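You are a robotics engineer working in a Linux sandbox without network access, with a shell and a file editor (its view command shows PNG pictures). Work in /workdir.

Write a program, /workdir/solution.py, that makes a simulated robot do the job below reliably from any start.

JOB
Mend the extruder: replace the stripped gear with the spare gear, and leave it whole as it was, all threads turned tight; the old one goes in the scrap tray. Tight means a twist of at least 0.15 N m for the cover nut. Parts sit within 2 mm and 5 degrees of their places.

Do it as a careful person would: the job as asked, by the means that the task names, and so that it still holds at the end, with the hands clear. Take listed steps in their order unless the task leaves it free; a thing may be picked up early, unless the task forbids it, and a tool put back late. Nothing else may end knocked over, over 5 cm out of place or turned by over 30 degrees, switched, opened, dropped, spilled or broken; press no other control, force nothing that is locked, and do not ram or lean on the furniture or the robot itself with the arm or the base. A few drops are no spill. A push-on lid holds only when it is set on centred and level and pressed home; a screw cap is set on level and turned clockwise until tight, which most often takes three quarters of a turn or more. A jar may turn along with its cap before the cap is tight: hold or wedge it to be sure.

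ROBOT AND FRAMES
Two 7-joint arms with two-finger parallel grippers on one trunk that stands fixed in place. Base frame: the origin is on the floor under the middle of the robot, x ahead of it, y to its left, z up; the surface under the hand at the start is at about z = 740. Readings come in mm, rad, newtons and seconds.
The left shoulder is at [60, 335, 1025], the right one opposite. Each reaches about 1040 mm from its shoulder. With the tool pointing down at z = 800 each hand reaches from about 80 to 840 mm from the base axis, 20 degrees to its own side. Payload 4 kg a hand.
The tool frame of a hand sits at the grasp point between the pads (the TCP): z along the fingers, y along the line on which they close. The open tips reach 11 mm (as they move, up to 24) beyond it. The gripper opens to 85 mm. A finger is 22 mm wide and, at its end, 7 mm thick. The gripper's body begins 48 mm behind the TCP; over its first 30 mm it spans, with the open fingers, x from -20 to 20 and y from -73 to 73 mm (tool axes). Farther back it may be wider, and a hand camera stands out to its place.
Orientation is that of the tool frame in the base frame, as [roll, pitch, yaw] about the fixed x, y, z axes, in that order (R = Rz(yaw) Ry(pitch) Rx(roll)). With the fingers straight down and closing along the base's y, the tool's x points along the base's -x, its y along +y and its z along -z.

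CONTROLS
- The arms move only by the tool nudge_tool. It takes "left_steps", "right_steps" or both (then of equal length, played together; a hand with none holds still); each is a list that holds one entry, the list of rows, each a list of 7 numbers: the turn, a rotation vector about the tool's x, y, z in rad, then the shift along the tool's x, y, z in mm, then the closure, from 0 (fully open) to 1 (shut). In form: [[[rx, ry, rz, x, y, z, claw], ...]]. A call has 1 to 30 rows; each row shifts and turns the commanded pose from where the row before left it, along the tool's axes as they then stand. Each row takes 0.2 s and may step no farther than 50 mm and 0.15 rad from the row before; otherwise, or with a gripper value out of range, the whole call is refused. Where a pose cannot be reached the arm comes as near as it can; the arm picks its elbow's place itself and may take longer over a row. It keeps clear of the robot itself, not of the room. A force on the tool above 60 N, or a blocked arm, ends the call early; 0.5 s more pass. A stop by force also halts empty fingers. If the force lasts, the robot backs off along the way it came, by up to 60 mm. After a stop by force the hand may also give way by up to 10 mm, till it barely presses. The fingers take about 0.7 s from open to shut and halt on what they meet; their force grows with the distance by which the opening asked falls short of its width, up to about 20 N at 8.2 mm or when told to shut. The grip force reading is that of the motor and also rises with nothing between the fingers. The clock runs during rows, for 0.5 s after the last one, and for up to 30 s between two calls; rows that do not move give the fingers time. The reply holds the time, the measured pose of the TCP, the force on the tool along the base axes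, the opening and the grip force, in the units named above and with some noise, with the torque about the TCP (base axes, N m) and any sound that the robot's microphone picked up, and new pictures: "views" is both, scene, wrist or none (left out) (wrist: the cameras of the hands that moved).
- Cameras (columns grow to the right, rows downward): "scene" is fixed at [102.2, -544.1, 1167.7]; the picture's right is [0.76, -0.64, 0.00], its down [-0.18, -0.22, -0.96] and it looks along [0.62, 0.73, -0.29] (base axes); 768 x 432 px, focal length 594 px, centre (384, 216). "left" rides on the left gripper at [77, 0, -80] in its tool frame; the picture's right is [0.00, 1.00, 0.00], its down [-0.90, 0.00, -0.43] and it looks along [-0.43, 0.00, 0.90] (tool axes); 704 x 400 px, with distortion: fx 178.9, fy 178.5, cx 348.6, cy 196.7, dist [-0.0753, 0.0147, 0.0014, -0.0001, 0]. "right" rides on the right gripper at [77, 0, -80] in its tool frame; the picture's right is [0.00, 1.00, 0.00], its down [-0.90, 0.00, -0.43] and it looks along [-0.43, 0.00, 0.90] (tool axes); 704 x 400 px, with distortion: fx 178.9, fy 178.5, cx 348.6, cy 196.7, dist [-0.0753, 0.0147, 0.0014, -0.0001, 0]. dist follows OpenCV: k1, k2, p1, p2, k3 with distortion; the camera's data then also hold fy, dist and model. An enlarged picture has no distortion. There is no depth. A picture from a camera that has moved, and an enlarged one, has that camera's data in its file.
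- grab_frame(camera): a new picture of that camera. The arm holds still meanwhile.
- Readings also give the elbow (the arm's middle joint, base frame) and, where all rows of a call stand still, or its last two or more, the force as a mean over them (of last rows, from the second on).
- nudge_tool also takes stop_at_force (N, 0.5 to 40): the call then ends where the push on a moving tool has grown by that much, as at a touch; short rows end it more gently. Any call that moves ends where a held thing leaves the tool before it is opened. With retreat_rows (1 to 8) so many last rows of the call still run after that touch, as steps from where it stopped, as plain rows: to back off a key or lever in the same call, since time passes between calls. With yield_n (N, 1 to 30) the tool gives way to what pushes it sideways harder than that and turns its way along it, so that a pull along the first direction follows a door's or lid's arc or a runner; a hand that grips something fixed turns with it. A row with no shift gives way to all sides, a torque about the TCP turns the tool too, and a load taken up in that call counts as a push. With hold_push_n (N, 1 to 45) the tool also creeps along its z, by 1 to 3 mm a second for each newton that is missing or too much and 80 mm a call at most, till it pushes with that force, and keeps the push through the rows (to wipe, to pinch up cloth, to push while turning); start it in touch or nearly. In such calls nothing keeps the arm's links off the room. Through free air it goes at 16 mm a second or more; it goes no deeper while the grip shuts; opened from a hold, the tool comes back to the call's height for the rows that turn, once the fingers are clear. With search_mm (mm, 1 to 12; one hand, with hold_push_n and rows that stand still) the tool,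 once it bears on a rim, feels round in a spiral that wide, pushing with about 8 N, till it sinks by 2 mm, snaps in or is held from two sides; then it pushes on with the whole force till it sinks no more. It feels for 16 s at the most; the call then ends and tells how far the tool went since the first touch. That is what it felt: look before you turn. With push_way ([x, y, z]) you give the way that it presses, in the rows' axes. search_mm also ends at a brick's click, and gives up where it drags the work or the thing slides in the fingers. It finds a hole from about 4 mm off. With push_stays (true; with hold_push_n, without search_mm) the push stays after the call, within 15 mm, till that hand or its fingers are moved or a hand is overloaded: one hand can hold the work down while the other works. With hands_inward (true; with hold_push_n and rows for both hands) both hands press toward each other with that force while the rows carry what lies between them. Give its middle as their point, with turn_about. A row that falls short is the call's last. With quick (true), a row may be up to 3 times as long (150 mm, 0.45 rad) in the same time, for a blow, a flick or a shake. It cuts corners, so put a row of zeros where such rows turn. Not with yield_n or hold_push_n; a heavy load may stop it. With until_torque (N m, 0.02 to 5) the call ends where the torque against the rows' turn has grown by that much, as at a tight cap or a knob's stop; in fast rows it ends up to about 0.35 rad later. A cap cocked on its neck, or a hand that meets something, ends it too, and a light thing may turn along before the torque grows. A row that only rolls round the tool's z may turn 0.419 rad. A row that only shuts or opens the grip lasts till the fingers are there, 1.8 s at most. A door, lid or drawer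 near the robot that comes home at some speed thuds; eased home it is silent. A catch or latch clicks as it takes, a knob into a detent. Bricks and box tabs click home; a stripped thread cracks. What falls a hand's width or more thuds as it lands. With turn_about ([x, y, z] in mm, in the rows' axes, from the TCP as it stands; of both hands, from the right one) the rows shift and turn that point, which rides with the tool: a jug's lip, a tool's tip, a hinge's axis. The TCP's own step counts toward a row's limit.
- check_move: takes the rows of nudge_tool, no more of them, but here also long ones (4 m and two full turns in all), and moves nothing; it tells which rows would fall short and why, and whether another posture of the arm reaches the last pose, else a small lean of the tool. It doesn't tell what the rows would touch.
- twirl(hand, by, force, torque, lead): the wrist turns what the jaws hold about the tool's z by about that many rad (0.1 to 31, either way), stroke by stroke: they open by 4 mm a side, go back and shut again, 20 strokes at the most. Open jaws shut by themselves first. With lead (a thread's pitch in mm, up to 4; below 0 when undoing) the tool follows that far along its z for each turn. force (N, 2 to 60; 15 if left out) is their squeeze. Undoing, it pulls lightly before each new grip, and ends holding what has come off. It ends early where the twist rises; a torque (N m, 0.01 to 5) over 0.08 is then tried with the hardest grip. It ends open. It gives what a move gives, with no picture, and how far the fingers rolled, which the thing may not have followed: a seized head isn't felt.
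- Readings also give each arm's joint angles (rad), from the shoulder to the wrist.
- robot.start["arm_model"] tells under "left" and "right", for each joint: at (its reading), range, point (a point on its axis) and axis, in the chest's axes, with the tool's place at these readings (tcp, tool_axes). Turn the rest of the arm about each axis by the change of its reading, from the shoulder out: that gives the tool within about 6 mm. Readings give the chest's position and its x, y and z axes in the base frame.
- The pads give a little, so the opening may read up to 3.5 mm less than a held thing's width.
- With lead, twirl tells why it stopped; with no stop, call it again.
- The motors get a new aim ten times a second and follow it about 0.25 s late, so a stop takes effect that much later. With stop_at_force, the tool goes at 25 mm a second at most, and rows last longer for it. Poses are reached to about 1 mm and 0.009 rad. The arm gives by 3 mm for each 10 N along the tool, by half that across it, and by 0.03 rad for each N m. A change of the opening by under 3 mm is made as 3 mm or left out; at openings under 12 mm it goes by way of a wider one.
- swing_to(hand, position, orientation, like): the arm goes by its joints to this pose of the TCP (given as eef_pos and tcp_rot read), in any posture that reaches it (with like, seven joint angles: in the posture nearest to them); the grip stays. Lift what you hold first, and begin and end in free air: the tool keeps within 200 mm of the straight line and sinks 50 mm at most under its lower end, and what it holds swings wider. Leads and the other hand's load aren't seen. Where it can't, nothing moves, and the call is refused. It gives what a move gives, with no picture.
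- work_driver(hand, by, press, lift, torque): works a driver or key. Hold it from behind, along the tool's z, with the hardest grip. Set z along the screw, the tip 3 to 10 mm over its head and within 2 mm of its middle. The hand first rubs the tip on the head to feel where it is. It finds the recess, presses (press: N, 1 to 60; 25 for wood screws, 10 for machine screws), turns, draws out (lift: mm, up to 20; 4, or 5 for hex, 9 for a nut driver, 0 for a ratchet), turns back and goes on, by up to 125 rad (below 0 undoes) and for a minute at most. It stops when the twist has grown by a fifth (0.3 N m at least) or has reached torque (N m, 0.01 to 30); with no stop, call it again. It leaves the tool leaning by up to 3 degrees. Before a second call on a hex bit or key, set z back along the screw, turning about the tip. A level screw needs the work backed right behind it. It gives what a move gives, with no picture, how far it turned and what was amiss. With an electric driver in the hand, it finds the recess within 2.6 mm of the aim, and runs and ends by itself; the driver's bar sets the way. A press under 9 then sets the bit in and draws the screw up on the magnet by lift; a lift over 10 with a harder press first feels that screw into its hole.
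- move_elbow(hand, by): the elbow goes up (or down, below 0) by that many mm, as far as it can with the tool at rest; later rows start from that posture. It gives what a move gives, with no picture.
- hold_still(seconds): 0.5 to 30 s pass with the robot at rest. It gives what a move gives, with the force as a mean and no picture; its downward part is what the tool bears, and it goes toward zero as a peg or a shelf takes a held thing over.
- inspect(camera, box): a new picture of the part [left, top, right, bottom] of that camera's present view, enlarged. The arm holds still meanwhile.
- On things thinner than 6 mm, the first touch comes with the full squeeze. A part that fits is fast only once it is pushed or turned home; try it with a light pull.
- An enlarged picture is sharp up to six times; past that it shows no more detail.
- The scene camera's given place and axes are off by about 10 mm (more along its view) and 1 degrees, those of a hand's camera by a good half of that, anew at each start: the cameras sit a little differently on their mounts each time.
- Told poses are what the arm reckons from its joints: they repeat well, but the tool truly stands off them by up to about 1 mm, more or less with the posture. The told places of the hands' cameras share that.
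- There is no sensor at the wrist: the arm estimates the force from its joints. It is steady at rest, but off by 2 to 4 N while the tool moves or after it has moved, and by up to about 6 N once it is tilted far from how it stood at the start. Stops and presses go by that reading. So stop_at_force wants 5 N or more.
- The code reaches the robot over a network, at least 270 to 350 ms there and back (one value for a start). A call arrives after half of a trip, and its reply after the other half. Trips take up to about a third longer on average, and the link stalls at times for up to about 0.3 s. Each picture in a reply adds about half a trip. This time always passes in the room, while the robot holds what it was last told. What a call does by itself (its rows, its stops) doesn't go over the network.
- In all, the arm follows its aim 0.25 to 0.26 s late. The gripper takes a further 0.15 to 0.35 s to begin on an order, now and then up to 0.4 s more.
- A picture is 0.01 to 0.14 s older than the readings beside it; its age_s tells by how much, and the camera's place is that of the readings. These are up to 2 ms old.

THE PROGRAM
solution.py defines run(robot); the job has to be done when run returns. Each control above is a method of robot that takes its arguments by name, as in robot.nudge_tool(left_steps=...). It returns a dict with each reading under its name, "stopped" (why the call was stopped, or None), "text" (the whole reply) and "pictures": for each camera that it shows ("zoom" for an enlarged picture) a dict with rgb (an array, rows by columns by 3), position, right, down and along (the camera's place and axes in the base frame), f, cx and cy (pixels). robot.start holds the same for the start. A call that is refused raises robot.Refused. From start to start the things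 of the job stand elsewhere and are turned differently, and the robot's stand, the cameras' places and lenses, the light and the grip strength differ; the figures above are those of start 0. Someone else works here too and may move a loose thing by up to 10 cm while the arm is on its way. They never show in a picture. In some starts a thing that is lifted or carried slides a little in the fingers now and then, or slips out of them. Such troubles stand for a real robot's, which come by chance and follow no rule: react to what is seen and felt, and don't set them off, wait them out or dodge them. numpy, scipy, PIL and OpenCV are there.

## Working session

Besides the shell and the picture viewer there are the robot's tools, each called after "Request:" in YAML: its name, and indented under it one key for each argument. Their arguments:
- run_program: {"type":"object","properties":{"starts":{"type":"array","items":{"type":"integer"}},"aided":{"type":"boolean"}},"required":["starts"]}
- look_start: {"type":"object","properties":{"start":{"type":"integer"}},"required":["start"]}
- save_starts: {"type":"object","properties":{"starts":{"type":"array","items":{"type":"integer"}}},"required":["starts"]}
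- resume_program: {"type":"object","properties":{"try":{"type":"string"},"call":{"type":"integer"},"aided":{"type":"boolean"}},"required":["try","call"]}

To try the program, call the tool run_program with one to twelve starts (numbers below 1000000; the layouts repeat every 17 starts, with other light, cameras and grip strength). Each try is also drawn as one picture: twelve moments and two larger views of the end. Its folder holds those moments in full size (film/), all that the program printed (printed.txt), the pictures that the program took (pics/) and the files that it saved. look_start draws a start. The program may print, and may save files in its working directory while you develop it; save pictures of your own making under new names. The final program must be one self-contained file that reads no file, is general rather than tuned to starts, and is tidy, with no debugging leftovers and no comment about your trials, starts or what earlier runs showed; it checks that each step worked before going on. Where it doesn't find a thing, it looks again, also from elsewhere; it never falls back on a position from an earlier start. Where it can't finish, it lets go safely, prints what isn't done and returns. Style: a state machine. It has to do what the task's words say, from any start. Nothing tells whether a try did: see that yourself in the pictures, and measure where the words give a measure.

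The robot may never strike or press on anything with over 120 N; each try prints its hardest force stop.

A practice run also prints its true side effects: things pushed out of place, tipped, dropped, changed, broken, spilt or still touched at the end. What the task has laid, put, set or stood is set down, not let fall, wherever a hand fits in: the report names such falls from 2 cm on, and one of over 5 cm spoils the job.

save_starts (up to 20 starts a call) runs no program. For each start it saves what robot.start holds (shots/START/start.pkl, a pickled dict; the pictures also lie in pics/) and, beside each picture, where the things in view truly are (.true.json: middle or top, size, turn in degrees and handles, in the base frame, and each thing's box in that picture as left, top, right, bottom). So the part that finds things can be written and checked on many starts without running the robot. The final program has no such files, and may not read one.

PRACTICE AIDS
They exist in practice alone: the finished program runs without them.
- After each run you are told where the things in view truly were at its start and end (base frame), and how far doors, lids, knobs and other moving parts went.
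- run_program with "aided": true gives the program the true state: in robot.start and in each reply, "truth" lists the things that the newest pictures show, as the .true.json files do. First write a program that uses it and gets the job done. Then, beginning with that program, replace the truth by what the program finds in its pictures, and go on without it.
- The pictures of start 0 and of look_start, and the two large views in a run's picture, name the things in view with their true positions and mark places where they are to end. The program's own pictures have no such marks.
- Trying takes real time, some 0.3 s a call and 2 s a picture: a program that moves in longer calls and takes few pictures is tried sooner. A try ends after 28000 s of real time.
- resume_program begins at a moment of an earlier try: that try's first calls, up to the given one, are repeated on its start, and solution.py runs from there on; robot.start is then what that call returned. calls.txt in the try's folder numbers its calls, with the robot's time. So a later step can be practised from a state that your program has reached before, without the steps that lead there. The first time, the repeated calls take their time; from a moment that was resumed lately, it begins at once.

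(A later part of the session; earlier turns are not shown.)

```bash
cd /workdir; sed -n 420,860p dev/main.py
```

```text
                pixels = view.pixels(twisted(self.guess, tries @ self.leeway, rows[some, :3]))
                steps = view.contrast(self.tint, blur, pixels, normals[some], rows[some, 6])
                scores += (steps / (1 + abs(steps))).sum(1)
                pace = np.maximum(pace, norm(rates, axis=2).mean(1))
            best = tries[np.argsort(-scores)[:25]]
            self.amounts = best[0]
            tries = np.repeat(best, 60, 0)
            tries = (tries + random.normal(size=tries.shape) * np.minimum(blur / pace, 0.4)).clip(-1.1, 1.1)
            tries[::60] = best

    def _refine(self, reach):
        offsets = np.arange(-reach - 0.5, reach + 0.6, 0.5)
        found = []
        for view, rows, pixels, rates, normals in self._edges():
            steps = view.contrast(self.tint, 1, pixels + offsets[:, None, None] * normals, normals, rows[:, 6])
            top = steps.argmax(0)
            inner = top.clip(1, len(offsets) - 2)
            before, peak, after = (steps[inner + k, np.arange(len(top))] for k in (-1, 0, 1))
            misses = offsets[inner] + 0.25 * (top == inner) * (before - after) / (before - 2 * peak + after - 1e-6)
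            weights = (top == inner) * peak.clip(0) ** 2 / (1 + peak ** 2)
            found.append(np.column_stack([misses, weights, (rates * normals).sum(-1).T]))
        if not found:
            self.quality = 0.0
            return
        found = np.vstack(found)
        misses, weights, rates = found[:, 0], found[:, 1], found[:, 2:]
        step = np.zeros(len(self.amounts))
        for _ in range(4):
            pull = rates.T * weights / (1 + (2.5 * (misses - rates @ step) / reach) ** 2)
            step = np.linalg.solve(pull @ rates + 4 * np.eye(len(step)), pull @ misses - 4 * self.amounts)
        self.amounts = self.amounts + step
        self.quality = float(np.mean((weights > 0.3) / (1 + ((misses - rates @ step) / 1.5) ** 2)))


def fit_part(views, part, guess, leeway):
    return Fit(views, lambda eye, view: part.outline(eye), part.tint, guess, leeway)


class Plan:
    """A map of the table in front of the robot."""
    CELL = 2.0
    CORNER = np.array([220.0, -520.0])
    SHAPE = (380, 520)

    def __init__(self):
        self.bare = np.zeros(self.SHAPE, bool)
        self.backdrop = np.zeros(self.SHAPE)      # how high things may stand

    def points(self, z):
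        cells = np.moveaxis(np.indices(self.SHAPE), 0, -1)
        return np.dstack([self.CORNER + self.CELL * cells, np.full(self.SHAPE, z)])

    def at(self, image, points):
        cells = np.rint((points[..., :2] - self.CORNER) / self.CELL).astype(int).clip(0, np.array(self.SHAPE) - 1)
        return image[cells[..., 0], cells[..., 1]]

    def depth(self, mask):
        """How far each cell lies inside a mask."""
        return cv2.distanceTransform(np.uint8(mask), cv2.DIST_L2, 5) * self.CELL

    def chart(self, view, table_z):
        """Enters where a view shows bare table, taking no heed of specks and thin lines."""
        points = self.points(table_z)
        bare = self.depth(self.depth(~view.bare_table(points)) < 5) >= 5
        self.bare = np.where(self.depth(view.shows(points)) > 8, bare, self.bare)

    def find_backdrop(self, front):
        """Wide stretches at the back that are not bare hold things that lean away, like the leaflets."""
        wide = self.depth(self.depth(~self.bare) < 100) < 100
        self.backdrop = 2 * self.depth(wide) * (self.points(0)[..., 0] > front)

    def spots(self, view, part, table_z, height):
        """Poses at a height over the table at which a view seems to show a part, the likeliest first."""
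        points = self.points(table_z + height)
        bare = view.bare_table(points)
        if not bare.any():
            return []
        colours = sample(view.rgb, view.pixels(points))
        colours /= np.median(colours[bare], 0)
        like = part.likeness(*np.moveaxis(colours, -1, 0), bare).clip(0, 1) * view.shows(points)
        size = int(part.radius / self.CELL) + 8
        yaws = np.arange(0, part.symmetry - 0.01, pi / 18) if part.symmetry else [0.0]
        scores = []
        for yaw in yaws:
            shape = np.zeros((2 * size + 1, 2 * size + 1), np.uint8)
            corners = apply(spin(yaw), part.footprint)[:, 1::-1] / self.CELL + size
            cv2.fillPoly(shape, [np.int32(np.rint(corners))], 1)
            distance = self.depth(shape == 0)
            rim = (distance > 4) & (distance < 12)
            scores.append(cv2.filter2D(np.float32(like), -1, shape / shape.sum() - rim / rim.sum()))
        best, poses = np.max(scores, 0) * (self.backdrop < 20), []
        while best.max() > 0.2 and len(poses) < 5:
            cell = np.unravel_index(best.argmax(), self.SHAPE)
            poses.append(frame(points[cell], Z * yaws[np.argmax(scores, 0)[cell]]))
            best[norm(points - points[cell], axis=2) < 1.5 * part.radius] = 0
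        return poses


# ------------------------------------------------------------------ the robot

class Link:
    """The robot's controls and its newest readings."""

    def __init__(self, robot):
        self.robot = robot
        self.readings = robot.start

    def call(self, control, **arguments):
        try:
            reply = getattr(self.robot, control)(**arguments)
        except self.robot.Refused as refusal:
            raise Setback(f'{control} was refused: {refusal}') from refusal
        if 'left_eef_pos' in reply:
            self.readings = reply
        return reply


class Arm:
    """One arm with its hand and camera.  Each move is reckoned from the measured pose."""

    def __init__(self, link, name):
        self.link, self.name = link, name
        self.side = 1 if name == 'left' else -1
        self.shoulder = np.array([60, 335 * self.side, 1025])
        self.claw = 0.0
        self.load = None        # the part in the fingers
        self.site = None        # the extruder's pose as this arm sees it
        self.lens = link.readings['pictures'][name]
        axes = np.column_stack([self.lens[axis] for axis in ('right', 'down', 'along')])
        self.mount = inv(self.pose) @ frame(self.lens['position'], Rotation.from_matrix(axes).as_matrix())

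    def reading(self, name):
        return self.link.readings[f'{self.name}_{name}']

    @property
    def pose(self):
        return frame(self.reading('eef_pos'), Rotation.from_euler('xyz', self.reading('tcp_rot')).as_matrix())

    def stretch(self, tool):
        return norm(apply(tool, -Z * WRIST) - self.shoulder)

    def winding(self, tool):
        """The yaw of a pose, counted from the near end of the wrist's range toward the far one."""
        return (self.side * yaw_of(tool) + 0.6) % (2 * pi) - 0.6

    def play(self, rows, **options):
        """Plays rows of turn and shift; tells why they were stopped, if they were."""
        rows = [[*map(float, row), self.claw] for row in rows]
        for first in range(0, len(rows), 30):
            reply = self.link.call('nudge_tool', **{f'{self.name}_steps': [rows[first:first + 30]]}, **options)
            self.check_load()
            if reply['stopped']:
                return reply['stopped']
        return None

    def check_load(self):
        part = self.load
        if part and self.reading('width') < part.width - 5:
            part.pose, self.load = self.pose @ part.held, None
            raise Setback(f'the {part.name} left the fingers')

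    def rows_to(self, target, step):
        change = inv(self.pose) @ target
        turn = Rotation.from_matrix(change[:3, :3]).as_rotvec()
        count = int(max(1, np.ceil(norm(change[:3, 3]) / step), np.ceil(norm(turn) / 0.14)))
        return [[*(turn / count), *apply(frame(turn=-turn * k / count), change[:3, 3] / count)]
                for k in range(count)]

    def move(self, target, step=35):
        """A straight move through free air."""
        stopped = self.play(self.rows_to(target, step))
        if stopped:
            raise Setback(f'the {self.name} arm was held up: {stopped}')

    def feel(self, target, force=6):
        """A slow straight move that ends at a touch; tells whether it did."""
        return self.play(self.rows_to(target, 3), stop_at_force=force) is not None

    def roll(self, angle, pace=0.4, **options):
        count = int(np.ceil(abs(angle) / pace))
        return self.play([[0, 0, angle / count, 0, 0, 0]] * count, **options) if count else None

    def wind_to(self, winding, slack=0.0):
        """Rolls the wrist the way that its last joint allows, unless it is near enough."""
        guess = 2.45 - self.reading('joint angles')[6]
        angle = winding - guess - wrapped(self.winding(self.pose) - guess)
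        if abs(angle) > slack:
            self.roll(-self.side * angle)

    def open(self, width):
        self.load = None
        self.claw = float(np.clip((85.2 - width) / 85.5, 0, 1))
        self.play([np.zeros(6)])

    def shut(self):
        self.claw = 1.0
        self.play([np.zeros(6)])

    def twirl(self, angle, **options):
        """Turns a nut; tells how far the fingers rolled and why they stopped."""
        reply = self.link.call('twirl', hand=self.name, by=float(angle), **options)
        gripping = self.reading('gripper_force') > 4
        self.claw = 1.0 if gripping else float(np.clip((85.2 - self.reading('width')) / 85.5, 0, 1))
        return reply['stopped']

    def look(self, point=None, radius=0):
        """An enlarged picture of a ball round a point, or else a wide one."""
        self.link.call('hold_still', seconds=0.5)
        self.check_load()
        size = np.array(self.lens['rgb'].shape[1::-1])
        middle, half = size * [0.5, 0.34], size * 0.34
        if point is not None:
            local = apply(inv(self.pose @ self.mount), point)
            ray = local[:2] / max(local[2], 1)
            bend = np.polyval([*self.lens['dist'][1::-1], 1], min(ray @ ray, 2))
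            half = size / size[1] * np.clip(self.lens['f'] * radius / max(local[2], 1), 34, size[1] / 2 - 1)
            middle = (ray * bend * self.lens['f'] + [self.lens['cx'], self.lens['cy']]).clip(half, size - half)
        box = [int(value) for value in (*(middle - half), *(middle + half))]
        reply = self.link.call('inspect', camera=self.name, box=box)
        return View(reply['pictures']['zoom'], self.pose, self.mount, self.reading('width'))

    def calibrate(self):
        """Finds where the camera truly sits from pictures of the pads at two openings."""
        views = []
        for width, radius in ((86, 44), (25, 27)):
            self.open(width)
            view = self.look(apply(self.pose, Z * (fingertip(width) - 20)), radius)
            view.camera, view.screens = self.mount, []
            views.append(view)
        ahead = self.mount[:3, 3] / norm(self.mount[:3, 3])
        leeway = np.vstack([[*(30 * ahead), 0, 0, 0], [*(20 * np.cross(ahead, Y)), 0, 0, 0],
                            spans(y=14, roll=0.03, pitch=0.03, yaw=0.03)])

        def fit_pads(guess, search):
            return Fit(views, lambda eye, view: pad_outline(view.width), (1 / 3,) * 3, guess, leeway, search)

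        fit = fit_pads(np.eye(4), True)
        for view in views[::-1]:
            fits = {}
            for view.width in view.width + np.linspace(-0.5, 0.5, 11):
                fits[view.width] = fit_pads(fit.pose, False)
            view.width, fit = max(fits.items(), key=lambda item: item[1].quality)
        if fit.quality < 0.7:
            raise Setback(f'the {self.name} camera does not show its fingers clearly')
        self.mount = inv(fit.pose) @ self.mount


# ------------------------------------------------------------------ the job

class Bench:
    """Knows where things are, and finds, fetches and places them."""

    def __init__(self, robot):
        self.link = Link(robot)
        self.arms = [Arm(self.link, name) for name in ('left', 'right')]
        self.active = None
        self.plan = Plan()
        self.site = None
        self.table_z = TABLE_Z
        self.nuts = [Nut('cover nut', frame((x, 0, 99.5))) for x in STUDS]
        self.cover = Cover('cover', frame((0, 0, 85)))
        self.old = OldGear('stripped gear', frame((SEAT, 0, 68)))
        self.spare = SpareGear('spare gear', self.old.home)
        self.tray = Tray('scrap tray')
        self.parts = [*self.nuts, self.cover, self.old, self.spare, self.tray]
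        self.random = np.random.default_rng(1)

    # -- getting about

    def aloft(self, tool, part=None, held=None):
        """A pose of the tool, raised until the fingers and their load clear everything."""
        lowest = tool[2, 3] - 24
        if part:
            lowest = min(lowest, part.bottom(tool @ held))
        return raised(tool, max(0, self.table_z + HEADROOM - lowest))

    def rise(self, arm):
        over = self.aloft(arm.pose, arm.load, arm.load and arm.load.held)
        if over[2, 3] > arm.pose[2, 3] + 3:
            arm.move(over)

    def stand_by(self, arm):
        self.rise(arm)
        rest = pointing_down((390, 300 * arm.side, self.table_z + 280), 0.5 * arm.side)
        arm.wind_to(arm.winding(rest), slack=1.5)
        arm.move(rest, step=45)

    def use(self, arm):
        """Gives the work space to one arm."""
        if self.active not in (None, arm):
            self.stand_by(self.active)
        self.active = arm

    def travel(self, arm, target):
        """Up, across and down to a pose."""
        self.use(arm)
        self.rise(arm)
        arm.wind_to(arm.winding(target), slack=1.5)
        over = self.aloft(target, arm.load, arm.load and arm.load.held)
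        arm.move(over)
        if over[2, 3] > target[2, 3] + 1:
            arm.move(target)

    def viewpoint(self, arm, point, height, winding=0.3):
        """A pose of the tool at about a height over a point that is within reach and shows it."""
        for back in range(0, 400, 10):
            tilt = -min(0.45, back / 250)
            tool = pointing_down(point + Z * height, arm.side * winding, tilt)
            toward = (arm.shoulder - point) * [1, 1, 0]
            tool = frame(toward / norm(toward) * back * 0.5) @ tool
            if arm.stretch(tool) < REACH - 12:
                break
        return tool

    def nearest_arm(self, point):
        """The arm that is at work if it reaches the point with ease, else the nearer one."""
        tool = self.aloft(pointing_down(point))
        if self.active and self.active.stretch(tool) < REACH - 12:
            return self.active
        return min(self.arms, key=lambda arm: arm.stretch(tool))

    # -- choosing poses

    def clearance(self, tool, part):
        """The least room between the opened hand and all that stands round a part."""
        points = apply(tool, hand_cloud(part.opening))
        heights = points[:, 2] - self.table_z
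        if (heights < self.plan.at(self.plan.backdrop, points) + 0.3).any():
            return 0.0
        things = [(self.site, EXTRUDER_BOXES)]
        things += [(other.pose, other.boxes) for other in self.parts
                   if other is not part and other.pose is not None and not (other is self.tray and part is self.old)]
        room = np.inf
        for pose, boxes in things:
            local = apply(inv(pose), points[heights < 120])[:, None]
            outside = np.maximum(np.maximum(boxes[:, 0] - local, local - boxes[:, 1]), 0)
            room = min(room, norm(outside, axis=2).min(initial=np.inf))
        return room

    def best_tool(self, arm, part, pose, held):
        """The cost and the pose of the best way for an arm to have a part at a pose."""
        options = []
        for angle in np.arange(0, 2 * pi - 0.01, part.period):
            tool = pose @ spin(angle) @ inv(held)
            stretch = max(arm.stretch(tool), arm.stretch(self.aloft(tool, part, held)) - 8)
            if stretch < REACH and 0.1 < arm.winding(tool) < 5 and lean_of(tool) < 1:
                cost = abs(arm.winding(tool) - 0.6) / 2 + 4 * lean_of(tool) + max(0, stretch - 690) / 40
                options.append((cost, tool))
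        best = (np.inf, None)
        for cost, tool in sorted(options, key=lambda option: option[0]):
            if cost < best[0]:
                room = self.clearance(tool, part)
                cost += 0.25 * max(0, 9 - room) if room > 0.3 else np.inf
                best = min(best, (cost, tool), key=lambda option: option[0])
        return best

    def choose_grip(self, part, goal=None, tilts=None):
        """The arm and the grip with which a part is best taken, and if possible put at a goal."""
        options = []
        for arm in self.arms:
            for way in part.ways:
                for tilt in tilts or part.tilts:
                    held = part.grip(way, tilt)
                    cost, tool = self.best_tool(arm, part, part.pose, held)
                    if tool is not None and goal is not None:
                        cost += min(50, self.best_tool(arm, part, goal, held)[0])
                    options.append((cost + 0.2 * (arm is not self.active), arm, tool, held))
        cost, arm, tool, held = min(options, key=lambda option: option[0])
        if tool is None:
            raise Setback(f'no hand can get at the {part.name}')
        return arm, tool, held

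    def parking_place(self, arm, part):
        """A pose on bare table for the part in the hand: near, and well away from all else."""
        points = self.plan.points(self.table_z + part.stand)
        room = self.plan.depth(self.plan.bare)
        for other in self.parts:
            if other is not part and other.pose is not None:
                room = np.minimum(room, norm(points[..., :2] - other.pose[:2, 3], axis=2) - other.radius)
        beside = Z * (self.table_z + HEADROOM + 40 + WRIST) - arm.shoulder
        cost = (norm(points - arm.pose[:3, 3], axis=2) + 6 * np.maximum(0, part.radius + 55 - room)
                + 6 * np.maximum(0, norm(points * [1, 1, 0] + beside, axis=2) - REACH + 50))
        cost[room < part.radius + 15] = np.inf
        if np.isinf(cost.min()):
            raise Setback(f'there is no room for the {part.name}')
        return frame(points[np.unravel_index(cost.argmin(), cost.shape)], self.site[:3, :3])

    # -- seeing

    def look(self, arm, point=None, radius=0, extruder=True):
        """A view that knows what the hand's load and the extruder hide; a wide one if no point is given."""
        view = arm.look(point, radius)
        if extruder and arm.site is not None:
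            view.screens.append((arm.site, EXTRUDER_BOXES))
        if arm.load:
            view.screens.append((view.tool @ arm.load.held, arm.load.boxes))
        return view

    def measure(self, arm, part, guess, slack, depth=1.0):
        """The pose of a part near a guess as the arm sees it from where it is, or None."""
        view = self.look(arm, guess[:3, 3], max(48, part.radius + slack + 8), extruder=not part.seated)
        leeway = spans(slack, slack, depth, yaw=part.fit_yaw)
        fit = max((fit_part([view], part, guess @ spin(way), leeway) for way in part.ways), key=lambda f: f.quality)
        return fit.pose if fit.quality > 0.55 else None

    def lookouts(self, part):
        """Arms and poses from which to search for a part, beginning near where it last was."""
        if part.pose is not None:
            point = np.array([*part.pose[:2, 3], self.table_z])
            arm = self.nearest_arm(point)
            yield arm, self.viewpoint(arm, point + X * 30, 200)
        middle = self.site[:3, 3]
        for shift, height, winding in (((-150, 110), 280, 0.3), ((70, 70), 220, 0.3), ((70, 60), 200, 4.7),
                                       ((-200, 250), 280, 0.3), ((0, 260), 260, 0.3)):
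            for arm in sorted(self.arms, key=lambda arm: arm is not self.active):
                point = middle + [shift[0], shift[1] * arm.side, 0]
                yield arm, self.viewpoint(arm, point, height, winding)

    def search(self, part):
        """Looks for a loose part, from more and more places."""
        for arm, tool in self.lookouts(part):
            self.travel(arm, tool)
            view = self.look(arm)
            self.plan.chart(view, self.table_z)
            if self.spot(arm, view, part):
                return
        part.pose = None
        raise Setback(f'the {part.name} is nowhere to be seen')

    def spot(self, arm, view, part):
        """Takes a closer look wherever a wide view seems to show a part; tells whether it is there."""
        for guess in self.plan.spots(view, part, self.table_z, part.stand):
            pose = self.measure(arm, part, guess, 12)
            if pose is not None:
                part.pose = pose
                return True
        return False

    def check_grip(self, arm):
        """Measures how the part sits between the pads; tells whether that could be seen."""
        part = arm.load
```

```bash
cd /workdir; sed -n 860,1200p dev/main.py
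```

```text
        part = arm.load
        view = arm.look((arm.pose @ part.held)[:3, 3], max(36, 0.8 * part.radius + 12))
        leeway = np.vstack([turned(spans(0.5, 0.7, 0, 0.01, part.sway), inv(part.held)),
                            turned(spans(z=8), inv(view.tool @ part.held))])
        if part.fit_yaw:
            leeway = np.vstack([leeway, spans(yaw=part.fit_yaw if part.period < pi else 0.02)])
        fit = fit_part([view], part, view.tool @ part.held, leeway)
        if fit.quality > 0.45:
            part.held = inv(view.tool) @ fit.pose
        return fit.quality > 0.45

    # -- handling

    def reach_for(self, part, goal=None, tilts=None):
        """Brings an open hand round a part, seeing on the way that it is still there."""
        for _ in range(4):
            if part.pose is None:
                self.search(part)
            arm, tool, held = self.choose_grip(part, goal, tilts)
            self.use(arm)
            self.rise(arm)
            arm.open(part.opening)
            grip = inv(part.pose) @ tool
            self.travel(arm, self.aloft(raised(tool, 36)))
            for slack in (12, 4):
                if slack < 12:
                    arm.move(raised(tool, 36))
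                pose = self.measure(arm, part, part.pose, slack)
                if pose is None or abs(wrapped(yaw_of(pose) - yaw_of(part.pose))) > 0.5:
                    break
                part.pose, tool = pose, pose @ grip
            else:
                self.lower(arm, tool, 22)
                if arm.pose[2, 3] > tool[2, 3] + 2.5:
                    raise Setback(f'the hand met something on its way to the {part.name}')
                part.held = inv(arm.pose) @ part.pose
                return arm
            if pose is not None:
                part.pose = pose
            elif not part.seated:
                self.search(part)
        raise Setback(f'the {part.name} could not be measured')

    def lower(self, arm, tool, free, beyond=0.0):
        """Lowers the hand to a pose, lining up until the height at which it may first touch."""
        for height in (free + 4, free + 1.5):
            arm.move(raised(tool, height), step=8)
        if free > 10:
            arm.feel(raised(tool, 3))
        for _ in range(2):
            if not arm.feel(raised(tool, -beyond)) or arm.pose[2, 3] < tool[2, 3] + 1:
                break

    def grasp(self, arm, part):
        arm.shut()
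        if abs(arm.reading('width') - part.width) > 3:
            arm.open(part.opening)
            raise Setback(f'the fingers did not close on the {part.name}')
        arm.load = part

    def lift(self, arm, part):
        """Draws the held part gently off what it stands on or in."""
        self.plan.chart(self.look(arm), self.table_z)
        part.seated = False
        if arm.feel(raised(arm.pose, 26 if gap(part.pose, self.site) < 60 else 6), force=14):
            arm.open(part.opening)
            part.seated = gap(part.pose, self.site) < 60
            raise Setback(f'the {part.name} does not come free')
        self.rise(arm)

    def take(self, part, goal=None):
        arm = self.reach_for(part, goal)
        self.grasp(arm, part)
        self.lift(arm, part)
        return arm

    def hover(self, arm, goal, height):
        """Holds the part over a goal; gives that goal, turned as far as the part allows to suit the arm."""
        part = arm.load
        tool = self.best_tool(arm, part, goal, part.held)[1]
        if tool is None:
            raise Setback(f'the {part.name} cannot be put in place with this grip')
        self.travel(arm, raised(tool, height))
        return tool @ part.held

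    def carry(self, arm, goal, height):
        """Brings the part near its goal and looks how it is held; gives the tool's pose at the goal."""
        goal = self.hover(arm, goal, height)
        self.check_grip(arm)
        return goal @ inv(arm.load.held)

    def release(self, arm):
        part = arm.load
        part.pose = arm.pose @ part.held
        arm.open(part.opening)
        arm.move(raised(arm.pose, 30), step=10)

    def set_down(self, arm, goal):
        part = arm.load
        if gap(arm.pose @ part.held, goal) > 20:
            goal = self.hover(arm, goal, 14)
        else:
            goal = frame(goal[:3, 3], (arm.pose @ part.held)[:3, :3])
            arm.move(raised(goal @ inv(part.held), 14), step=20)
        tool = goal @ inv(part.held)
        arm.feel(raised(tool, -4))
        if arm.pose[2, 3] > tool[2, 3] + 9:
            raise Setback(f'something is in the way of the {part.name}')
        self.release(arm)
        part.pose = goal

    def park(self, arm):
        self.set_down(arm, self.parking_place(arm, arm.load))

    def insert(self, arm, home, depth):
        """Puts the held part onto its studs or into its seat, which it enters by a depth."""
        part = arm.load
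        for _ in range(3):
            tool = self.carry(arm, arm.site @ home, depth + 12)
            self.lower(arm, tool, depth + 1, beyond=2)
            if arm.pose[2, 3] > tool[2, 3] + 1.5:
                down = [float(value) for value in -arm.pose[2, :3]]
                arm.play([np.zeros(6)] * 5, hold_push_n=8, search_mm=3, push_way=down)
            if arm.pose[2, 3] < tool[2, 3] + 1.5:
                self.release(arm)
                part.pose, part.seated = self.site @ home, True
                return
            arm.feel(raised(tool, depth + 12), force=14)
        raise Setback(f'the {part.name} does not go home')

    def let_go(self):
        """Sets down whatever a hand holds and lifts the hands."""
        for arm in self.arms:
            try:
                if arm.load:
                    self.park(arm)
            except Setback:
                if arm.load:
                    arm.feel(raised(arm.pose, self.table_z + 15 - arm.pose[2, 3]))
                    self.release(arm)
            self.rise(arm)


class Job(Bench):
    """The state machine: each state is a method that returns the name of the next one."""

    def survey(self):
        """Calibrates both cameras, measures the extruder with each and maps the table."""
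        self.active = None
        for arm in self.arms:
            self.stand_by(arm)
        for arm in self.arms:
            self.travel(arm, pointing_down((430, 130 * arm.side, self.table_z + 280), 0.2 * arm.side, 0.35))
            arm.calibrate()
            self.find_extruder(arm)
            self.map_table(arm)
        if gap(self.arms[0].site, self.arms[1].site) > 6:
            raise Setback('the two cameras disagree about the extruder')
        self.plan.find_backdrop(self.site[0, 3] + 70)
        for part in (*self.nuts, self.cover, self.old):
            part.pose, part.seated = self.site @ part.home, True
        return 'unscrew'

    def find_extruder(self, arm):
        """Looks for two nuts that stand as far apart as the studs."""
        nut, pair = self.nuts[0], NutPair('extruder')
        arm.site = None
        for x, y, tilt in ((420, 100, -0.35), (470, 0, -0.35), (440, 250, -0.35), (380, 100, 0.1)):
            self.travel(arm, pointing_down((x, y * arm.side, self.table_z + 280), 0.2 * arm.side, tilt))
            spots = self.plan.spots(self.look(arm), nut, self.table_z, nut.home[2, 3])
            for first, second in combinations(spots, 2):
                if abs(gap(first, second) - np.ptp(STUDS)) < 9:
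                    dx, dy = (second - first)[:2, 3]
                    pose = self.measure(arm, pair, (first + second) / 2 @ spin(np.arctan2(dy, dx)), 10, depth=10)
                    if pose is not None and self.measure_extruder(arm, pair, pose):
                        return
        raise Setback('the extruder is nowhere to be seen')

    def measure_extruder(self, arm, pair, pose):
        """Two close views give the studs' places and height, and the side on which the gear sits."""
        views = []
        for winding in (1.5, 0.3):
            self.travel(arm, self.viewpoint(arm, pose[:3, 3], 65, winding))
            views.append(arm.look(pose[:3, 3], 30 + 25 * winding))
        fit = fit_part(views, pair, pose, spans(6, 6, 10, yaw=0.08))
        if fit.quality < 0.6:
            return False
        sites = [raised(fit.pose, -self.nuts[0].home[2, 3]) @ spin(way) for way in (0, pi)]
        self.site = arm.site = max(
            sites, key=lambda site: fit_part(views, self.cover, site @ self.cover.home, spans(1, 1, 1)).quality)
        self.table_z = self.site[2, 3]
        return True

    def map_table(self, arm):
        """Charts the table on an arm's side, and notes the spare gear and the tray if they show."""
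        for shift, height in (((70, 70), 220), ((-130, 110), 280)):
            point = self.site[:3, 3] + [shift[0], shift[1] * arm.side, 0]
            self.travel(arm, self.viewpoint(arm, point, height))
            view = self.look(arm)
            self.plan.chart(view, self.table_z)
            for part in (self.spare, self.tray):
                if part.pose is None:
                    self.spot(arm, view, part)

    def unscrew(self):
        """Takes the next nut off and sets it down on the table."""
        nut = next((nut for nut in self.nuts if nut.seated), None)
        if nut is None:
            return 'lift_cover'
        arm = self.reach_for(nut, tilts=(0.0,))
        for _ in range(5):
            stopped = arm.twirl(-31, lead=-PITCH, force=25)
            if stopped and 'come off' in stopped:
                break
        else:
            raise Setback('a nut does not come off')
        arm.claw = 1.0
        arm.load, nut.held = nut, nut.grip(0.0, 0.0)
        self.lift(arm, nut)
        self.park(arm)
        return 'unscrew'

    def lift_cover(self):
        if self.cover.seated:
            self.park(self.take(self.cover))
        return 'scrap_gear'

    def scrap_gear(self):
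        """Takes the stripped gear out and stands it in the tray."""
        if self.tray.pose is None:
            self.search(self.tray)
        standing = frame(Z * (Tray.floor + self.old.stand))
        seated = self.old.seated
        arm = self.reach_for(self.old, self.tray.pose @ standing)
        if seated:
            self.spare.home = self.old.home @ spin(yaw_of(self.old.pose) - yaw_of(self.site))
        self.grasp(arm, self.old)
        self.lift(arm, self.old)
        for _ in range(3):
            self.hover(arm, self.tray.pose @ standing, 42)
            pose = self.measure(arm, self.tray, self.tray.pose, 15)
            if pose is not None:
                self.tray.pose = pose
                self.set_down(arm, pose @ standing)
                return 'fit_gear'
            self.search(self.tray)
        raise Setback('the tray could not be measured')

    def fit_gear(self):
        arm = self.take(self.spare, self.site @ self.spare.home)
        self.insert(arm, self.spare.home, 9)
        return 'fit_cover'

    def fit_cover(self):
        arm = self.take(self.cover, self.site @ self.cover.home)
        self.insert(arm, self.cover.home, 22)
        return 'screw_on'

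    def screw_on(self):
        """Puts the next nut on its stud and turns it tight."""
        nut = next((nut for nut in self.nuts if not nut.tight), None)
        if nut is None:
            return 'check'
        if not nut.seated:
            start = raised(nut.home, THREAD)
            self.insert(self.take(nut, self.site @ start), start, 8)
        arm, tool, _ = self.choose_grip(nut, tilts=(0.0,))
        if arm is not self.active or gap(arm.pose, tool) > 10:
            self.travel(arm, raised(tool, 30))
        self.run_down(arm, nut)
        self.tighten(arm, nut)
        return 'screw_on'

    def nut_height(self, arm, nut):
        """How far a nut on its stud stands over its seat."""
        home = arm.site @ nut.home
        view = arm.look(home[:3, 3] + Z * 3, 36)
        fit = fit_part([view], nut, raised(home, 3), spans(0.3, 0.3, 6))
        if fit.quality < 0.5:
            nut.seated = False
            raise Setback('the nut is not on its stud')
        return fit.pose[2, 3] - home[2, 3]

    def surround(self, arm, nut, height):
        """Centres the open hand on a nut that stands at a height over its seat."""
        position = (arm.site @ nut.home)[:3, 3] + Z * (height + nut.grip_z + PAD_DEPTH)
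        for _ in range(2):
            arm.move(pointing_down(position, yaw_of(arm.pose)), step=8)

    def run_down(self, arm, nut):
        height = self.nut_height(arm, nut)
        for _ in range(6):
            self.surround(arm, nut, max(0, height))
            stopped = arm.twirl(np.clip(2 * pi * height / PITCH + 2, 3, 31), lead=PITCH, force=20, torque=0.2)
            height = self.nut_height(arm, nut)
            if height < (1.0 if stopped else 0.4):
                return
        raise Setback('the nut does not run down its thread')

    def tighten(self, arm, nut):
        """Full-grip strokes, until the wrist has felt the twist of a tight nut three times."""
        arm.wind_to(2.4 + 0.7 * arm.side)
        self.surround(arm, nut, 0)
        felt = 0
        for _ in range(10):
            arm.shut()
            stopped = arm.roll(1.4, pace=0.28, until_torque=0.3)
            twist = arm.reading('ft_torque')[2]
            arm.open(32)
            felt += bool(stopped) or twist > TIGHT
            if felt >= 3:
                break
            arm.wind_to(2.4 + 0.7 * arm.side)
        if felt < 3 or self.nut_height(arm, nut) > 1:
            raise Setback('the nut does not get tight')
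        nut.tight, nut.pose = True, self.site @ nut.home
        self.rise(arm)

    def check(self):
        self.stand_by(self.active)
        return 'done'

    def run(self, state='survey'):
        setbacks = Counter()
        while state != 'done':
            try:
                state = getattr(self, state)()
            except Setback as setback:
                print(f'{state}: {setback}')
                setbacks[state] += 1
                self.let_go()
                if setbacks[state] >= TRIES:
                    print('Not done:', state)
                    return
        print('The extruder is mended.')


def run(robot):
    Job(robot).run()
```

```bash
cd /workdir; cat dev/dbg.py; echo ------; cat dev/mk.sh; echo -----; cat dev/x1.py; echo ----; cat dev/ov.py; echo ----; cat dev/ed.py; echo ---; cat dev/t3.py; echo ---; cat dev/lg.sh; ls runs; nproc
```

```text
# ------------------------------------------------------------------ debugging
import sys, time, pickle, traceback
np.set_printoptions(precision=1, suppress=True, linewidth=200)
_LOG = open('log.txt', 'w'); _N = [0]; _TRUTH = {}; _VIEWS = []
def log(*a):
    print(*a, file=_LOG, flush=True)
def pstr(p):
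    return 'None' if p is None else '%s y%.1f l%.1f' % (p[:3, 3].round(1), np.degrees(yaw_of(p)), np.degrees(lean_of(p)))
def _stack():
    f = sys._getframe(2); out = []
    while f:
        n = f.f_code.co_name
        if n == 'run': break
        if not n.startswith(('_', '<')) and n not in ('play', 'call', 'state', 'experiment'): out.append(n)
        f = f.f_back
    return '>'.join(out[::-1])
_call0 = Link.call
def _call(self, control, **k):
    _N[0] += 1
    r = _call0(self, control, **k)
    h = k.get('hand') or k.get('camera') or ('left' if 'left_steps' in k else 'right' if 'right_steps' in k else None)
    if control in ('inspect', 'grab_frame'):
        for t in r.get('truth') or []:
            if 'centre' in t and any(n in t['name'] for n in ('nut', 'gear', 'cover', 'tray')) and 'stand' not in t['name']:
                key = (t['name'], tuple(np.round(t['centre'], 0)), round(t['yaw']), round(t['tilt']))
                if key not in _TRUTH:
                    _TRUTH[key] = 1
                    log('      TRUTH', t['name'], t['centre'], 'yaw', t['yaw'], 'tilt', t['tilt'])
        self.truth = r.get('truth') or []
    elif h:
        opts = {a: b for a, b in k.items() if not a.endswith('steps') and a != 'hand'}
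        log('%d t%.0f %s %s %s' % (_N[0], r['clock'], h[0], _stack(), opts or ''), r[h + '_eef_pos'], 'y%.2f' % wrapped(r[h + '_tcp_rot'][2] + pi), 'F', r[h + '_contact_force'], 'Tz', r[h + '_ft_torque'][2], 'w', r[h + '_width'], r[h + '_gripper_force'], r['stopped'] or '',
            ' | '.join(l for l in r['text'].split('\n') if not l.startswith(('left_', 'right_', 'chest', 'clock')))[:260] if control == 'twirl' or 'search_mm' in k or 'sound' in r['text'] or 'heard' in r['text'] else '')
    return r
Link.call = _call
_look0 = Arm.look
def _look(self, *a, **k):
    v = _look0(self, *a, **k); v.n = _N[0]; v.truth = self.link.truth; v.hand = self.name
    _VIEWS.append(dict(n=v.n, tool=v.tool, mount=self.mount, width=v.width, f=v.focal, c=v.centre, hand=self.name, where=_stack(), truth=v.truth, site=self.site,
                       load=self.load and (self.load.name, self.load.held)))
    return v
Arm.look = _look
_fit0 = fit_part
def fit_part(views, part, guess, leeway):
    f = _fit0(views, part, guess, leeway); p = f.pose
    v = views[-1]; names = {'cover': 'extruder cover', 'extruder': 'extruder cover'}
    c = [t for t in v.truth if t['name'] == names.get(part.name, part.name) and 'centre' in t]
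    err = ''
    if c:
        t = min(c, key=lambda t: norm(np.array(t['centre']) - p[:3, 3]))
        dz = {'cover nut': 2.5, 'scrap tray': 9, 'extruder': 14.5}.get(part.name, 0)
        err = 'err %s tyaw %.1f ttilt %.1f' % ((p[:3, 3] - t['centre'] - Z * dz).round(1), t['yaw'], t['tilt'])
    log('   %d FIT %s %s q%.2f' % (v.n, _stack().split('>')[-1], part.name, f.quality), pstr(p), 'moved', (p[:3, 3] - guess[:3, 3]).round(1), err)
    for d in _VIEWS:
        if d['n'] == v.n: d.setdefault('fits', []).append((part.name, guess, leeway, p, f.quality))
    return f
_spots0 = Plan.spots
def _spots(self, view, part, *a):
    s = _spots0(self, view, part, *a); log('   %d SPOTS' % view.n, part.name, [p[:2, 3].round().astype(int).tolist() for p in s]); return s
Plan.spots = _spots
_init0 = Setback.__init__
def _init(self, m): log('!!! SETBACK', m); Exception.__init__(self, m)
Setback.__init__ = _init
CKPT = None
_SNAPS = {}
def _snap(job, name):
    plain = lambda o, skip=(): {k: v for k, v in o.__dict__.items() if k not in skip}
    ix = lambda p: None if p is None else job.parts.index(p)
    return pickle.dumps(dict(state=name, n=_N[0], site=job.site, table_z=job.table_z, active=job.active and job.active.name,
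        bare=np.packbits(job.plan.bare), backdrop=np.uint8(job.plan.backdrop.clip(0, 255)), parts=[plain(p) for p in job.parts],
        arms=[dict(claw=a.claw, site=a.site, mount=a.mount, load=ix(a.load), lens={k: v for k, v in a.lens.items() if k != 'rgb'}) for a in job.arms]))
def _restore(robot, snap):
    import types
    s = pickle.loads(snap); start = dict(robot.start)
    start['pictures'] = {n: dict(a['lens'], rgb=np.zeros((400, 704, 3), np.uint8)) for n, a in zip(('left', 'right'), s['arms'])}
    if 'left_eef_pos' not in start: start.update(robot.hold_still(seconds=0.5), pictures=start['pictures'])
    job = Job(types.SimpleNamespace(start=start)); job.link.robot = robot
    job.site, job.table_z = s['site'], s['table_z']
    job.plan.bare = np.unpackbits(s['bare'])[:job.plan.bare.size].reshape(job.plan.SHAPE) > 0; job.plan.backdrop = s['backdrop'].astype(float)
    for p, d in zip(job.parts, s['parts']): p.__dict__.update(d)
    for a, d in zip(job.arms, s['arms']):
        a.claw, a.site, a.mount, a.load = d['claw'], d['site'], d['mount'], None if d['load'] is None else job.parts[d['load']]
        if a.name == s['active']: job.active = a
    _N[0] = s['n']
    return job, s['state']
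def _watch(job, name):
    fn = getattr(job, name)
    def state():
        _SNAPS[_N[0]] = _snap(job, name); log('=== STATE', name, 'after call', _N[0])
        return fn()
    setattr(job, name, state)
def experiment(job, state):
    job.run(state)
def run(robot):
    t = time.process_time()
    if CKPT:
        import base64, zlib
        job, state = _restore(robot, zlib.decompress(base64.b64decode(CKPT)))
    else:
        job, state = Job(robot), 'survey'
    for name in ('survey', 'unscrew', 'lift_cover', 'scrap_gear', 'fit_gear', 'fit_cover', 'screw_on', 'check'):
        _watch(job, name)
    try:
        experiment(job, state)
    except Exception:
        log(traceback.format_exc()); print(traceback.format_exc()[-700:])
    _SNAPS[_N[0]] = _snap(job, 'end')
    pickle.dump(dict(views=_VIEWS, snaps=_SNAPS, bare=np.packbits(job.plan.bare), backdrop=np.uint8(job.plan.backdrop.clip(0, 255))), open('dbg.pkl', 'wb'))
    print('clock', job.link.readings['clock'], 'calls', _N[0], 'pics', len(_VIEWS), 'cpu %.0f' % (time.process_time() - t))
------
#!/bin/sh
# usage: mk.sh [experiment.py|-] [run call]
cd /workdir; cat dev/main.py dev/dbg.py > solution.py
[ -n "$1" ] && [ "$1" != "-" ] && cat dev/$1 >> solution.py
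[ -n "$2" ] && python3 -c "
import pickle,base64,zlib
s=pickle.load(open('runs/$2/dbg.pkl','rb'))['snaps'][$3]
print('CKPT =',base64.b64encode(zlib.compress(s)))" >> solution.py
python3 -m py_compile solution.py; rm -rf __pycache__
-----
def experiment(job, state):
    arm = job.arms[1]; nut = job.nuts[0]; job.active = arm; arm.load = None
    def yaw():
        r = job.link.call('grab_frame', camera=arm.name)
        return min((t for t in r['truth'] if t['name'] == 'cover nut' and 'centre' in t), key=lambda t: norm(np.array(t['centre']) - arm.pose[:3, 3]))['yaw']
    def T():
        job.link.call('hold_still', seconds=1.0); return arm.reading('ft_torque')[2]
    def undo(to):
        y = yaw(); arm.open(32); arm.wind_to(2.0); job.surround(arm, nut, 0); arm.shut(); arm.roll(-np.radians(to - y), pace=.2)
    arm.open(32)
    for thr in (0.15, 0.2, 0.25, 0.3, 0.15, 0.2, 0.25, 0.3):
        undo(-70); arm.roll(.1, pace=.04); y0 = yaw(); h0 = yaw_of(arm.pose); t0 = T()
        s = arm.roll(1.2, pace=0.0401, until_torque=thr); t1 = arm.reading('ft_torque')[2]
        print('thr', thr, 'nut', y0, yaw(), 'hand %.0f' % np.degrees(wrapped(yaw_of(arm.pose) - h0)), bool(s), 'T', t0, t1, T(), 'w', arm.reading('width'), arm.reading('gripper_force'))
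    undo(-70); arm.open(32)
    for f in (2, 4, 7, 10, 14, 18):
        s = arm.twirl(0.8, force=f); print('force', f, yaw(), s)
----
import sys, pickle, cv2, numpy as np, glob
import main as m
from ds import mont
PARTS={'cover nut':m.Nut,'cover':m.Cover,'spare gear':m.SpareGear,'stripped gear':m.OldGear,'scrap tray':m.Tray,'extruder':m.NutPair}
def views(run):
    run='/workdir/runs/'+run; out={}
    D=pickle.load(open(run+'/dbg.pkl','rb'))['views']
    F=sorted(glob.glob(run+'/pics/*_zoom.png'),key=lambda f:int(f.split('/')[-1].split('_')[0]))
    for d,f in zip(D[::-1],F[::-1]): d['file']=f; out[d['n']]=d
    return out
def view(d):
    rgb=cv2.imread(d['file'])[...,::-1]
    return m.View(dict(rgb=rgb,f=d['f'],cx=d['c'][0],cy=d['c'][1]),d['tool'],d['mount'],d['width'])
def draw(im,v,part,pose,col=(255,0,255)):
    rows=part.outline(m.apply(m.inv(pose),v.camera[:3,3])); P=m.apply(pose,rows[:,:3])
    for p,s in zip(v.pixels(P),v.shows(P)):
        cv2.circle(im,tuple(int(round(x*16)) for x in p),14,col if s else (0,120,255),-1,cv2.LINE_AA,4)
def pic(d,fits=True):
    v=view(d); im=np.ascontiguousarray(v.rgb.astype(np.uint8)); t=str(d['n'])
    if fits and d.get('fits'):
        name,g,l,p,q=max(d['fits'],key=lambda f:f[4]); draw(im,v,PARTS[name](name),p); t+=' q%.2f'%q
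    cv2.putText(im,t,(5,22),0,.7,(0,255,0),2); return im
if __name__=='__main__':
    ims=[]; fits=True; scale=.9
    for a in sys.argv[1:]:
        if a=='raw': fits=False
        elif a.startswith('x'): scale=float(a[1:])
        elif 'start' in a: V=views(a)
        else: ims.append(pic(V[int(a)],fits))
    mont(ims,min(len(ims),2 if scale>.7 else 3),'m.png',scale)
----
class Ed:
    def __init__(s,path='main.py'): s.path=path; s.s=open(path).read()
    def sub(s,a,b):
        assert s.s.count(a)==1,(s.s.count(a),a)
        s.s=s.s.replace(a,b)
    def between(s,a,b,new):
        assert s.s.count(a)==1,(s.s.count(a),a)
        i=s.s.index(a); j=s.s.index(b,i+1)
        s.s=s.s[:i]+new+s.s[j:]
    def save(s): open(s.path,'w').write(s.s); compile(s.s,s.path,'exec')
---
import main as m, numpy as np, pickle, types
from main import *
def bench(run):
    D=pickle.load(open('/workdir/runs/'+run+'/dbg.pkl','rb'))
    st=pickle.load(open('/workdir/shots/0/start.pkl','rb'))
    b=m.Job(types.SimpleNamespace(start=st))
    b.plan.bare=np.unpackbits(D['bare'])[:380*520].reshape(380,520)>0; b.plan.backdrop=D['backdrop'].astype(float)
    b.site=[d['site'] for d in D['views'] if d['site'] is not None][-1]; b.table_z=b.site[2,3]
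    for a in b.arms: a.site=b.site
    return b,D
if __name__=='__main__':
  ims=[]
  for r in ('015_start0','015_start1','015_start4'):
    b,D=bench(r); b.cover.pose=b.site@b.cover.home
    arm,tool,held=b.choose_grip(b.cover); print(arm.name,tool[:3,3],yaw_of(tool),lean_of(tool),b.clearance(tool,b.cover))
    b.old.pose=b.site@b.old.home; b.cover.pose=None
    arm,tool,held=b.choose_grip(b.old); print(arm.name,tool[:3,3],yaw_of(tool),lean_of(tool),b.clearance(tool,b.old))
    ims.append(np.uint8(np.dstack([b.plan.backdrop,b.plan.bare*200,b.plan.bare*0])))
  from ds import mont; mont(ims,3,'m.png',.8)
---
#!/bin/sh
# lg.sh run from to
awk -v a="$2" -v b="$3" '/^[0-9]+ /{n=$1} n>=a&&n<=b' /workdir/runs/$1/log.txt | grep -v ">look \|^[0-9]* t[0-9]* . .*look  " | sed -e 's/ the force on the tool changed by as much as was asked.*/ TOUCH/' -e 's/; the commanded pose.*//' -e "s/{'stop_at_force': \([0-9]*\)}/f\1/" -e 's/ Tz/ T/' -e 's/, /,/g' -e 's/^\([0-9]* t[0-9]* .\) \(state>\)\?[a-z_]*>/\1 /' | cut -c1-${4:-190}
002_start0
003_start0
004_start0
005_start0
006_start0
007_start0
008_start0
009_start0
010_start0
011_start0
012_start0
013_start1
013_start10
013_start12
013_start13
013_start16
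013_start2
013_start3
013_start4
013_start5
013_start6
013_start7
013_start8
014_start1
015_start0
015_start1
015_start4
016_start0
016_start1
016_start12
016_start16
016_start2
016_start3
016_start4
016_start6
016_start7
016_start8
017_start0
017_start3
017_start4
017_start7
017_start8
018_start3
019_start3
2
```

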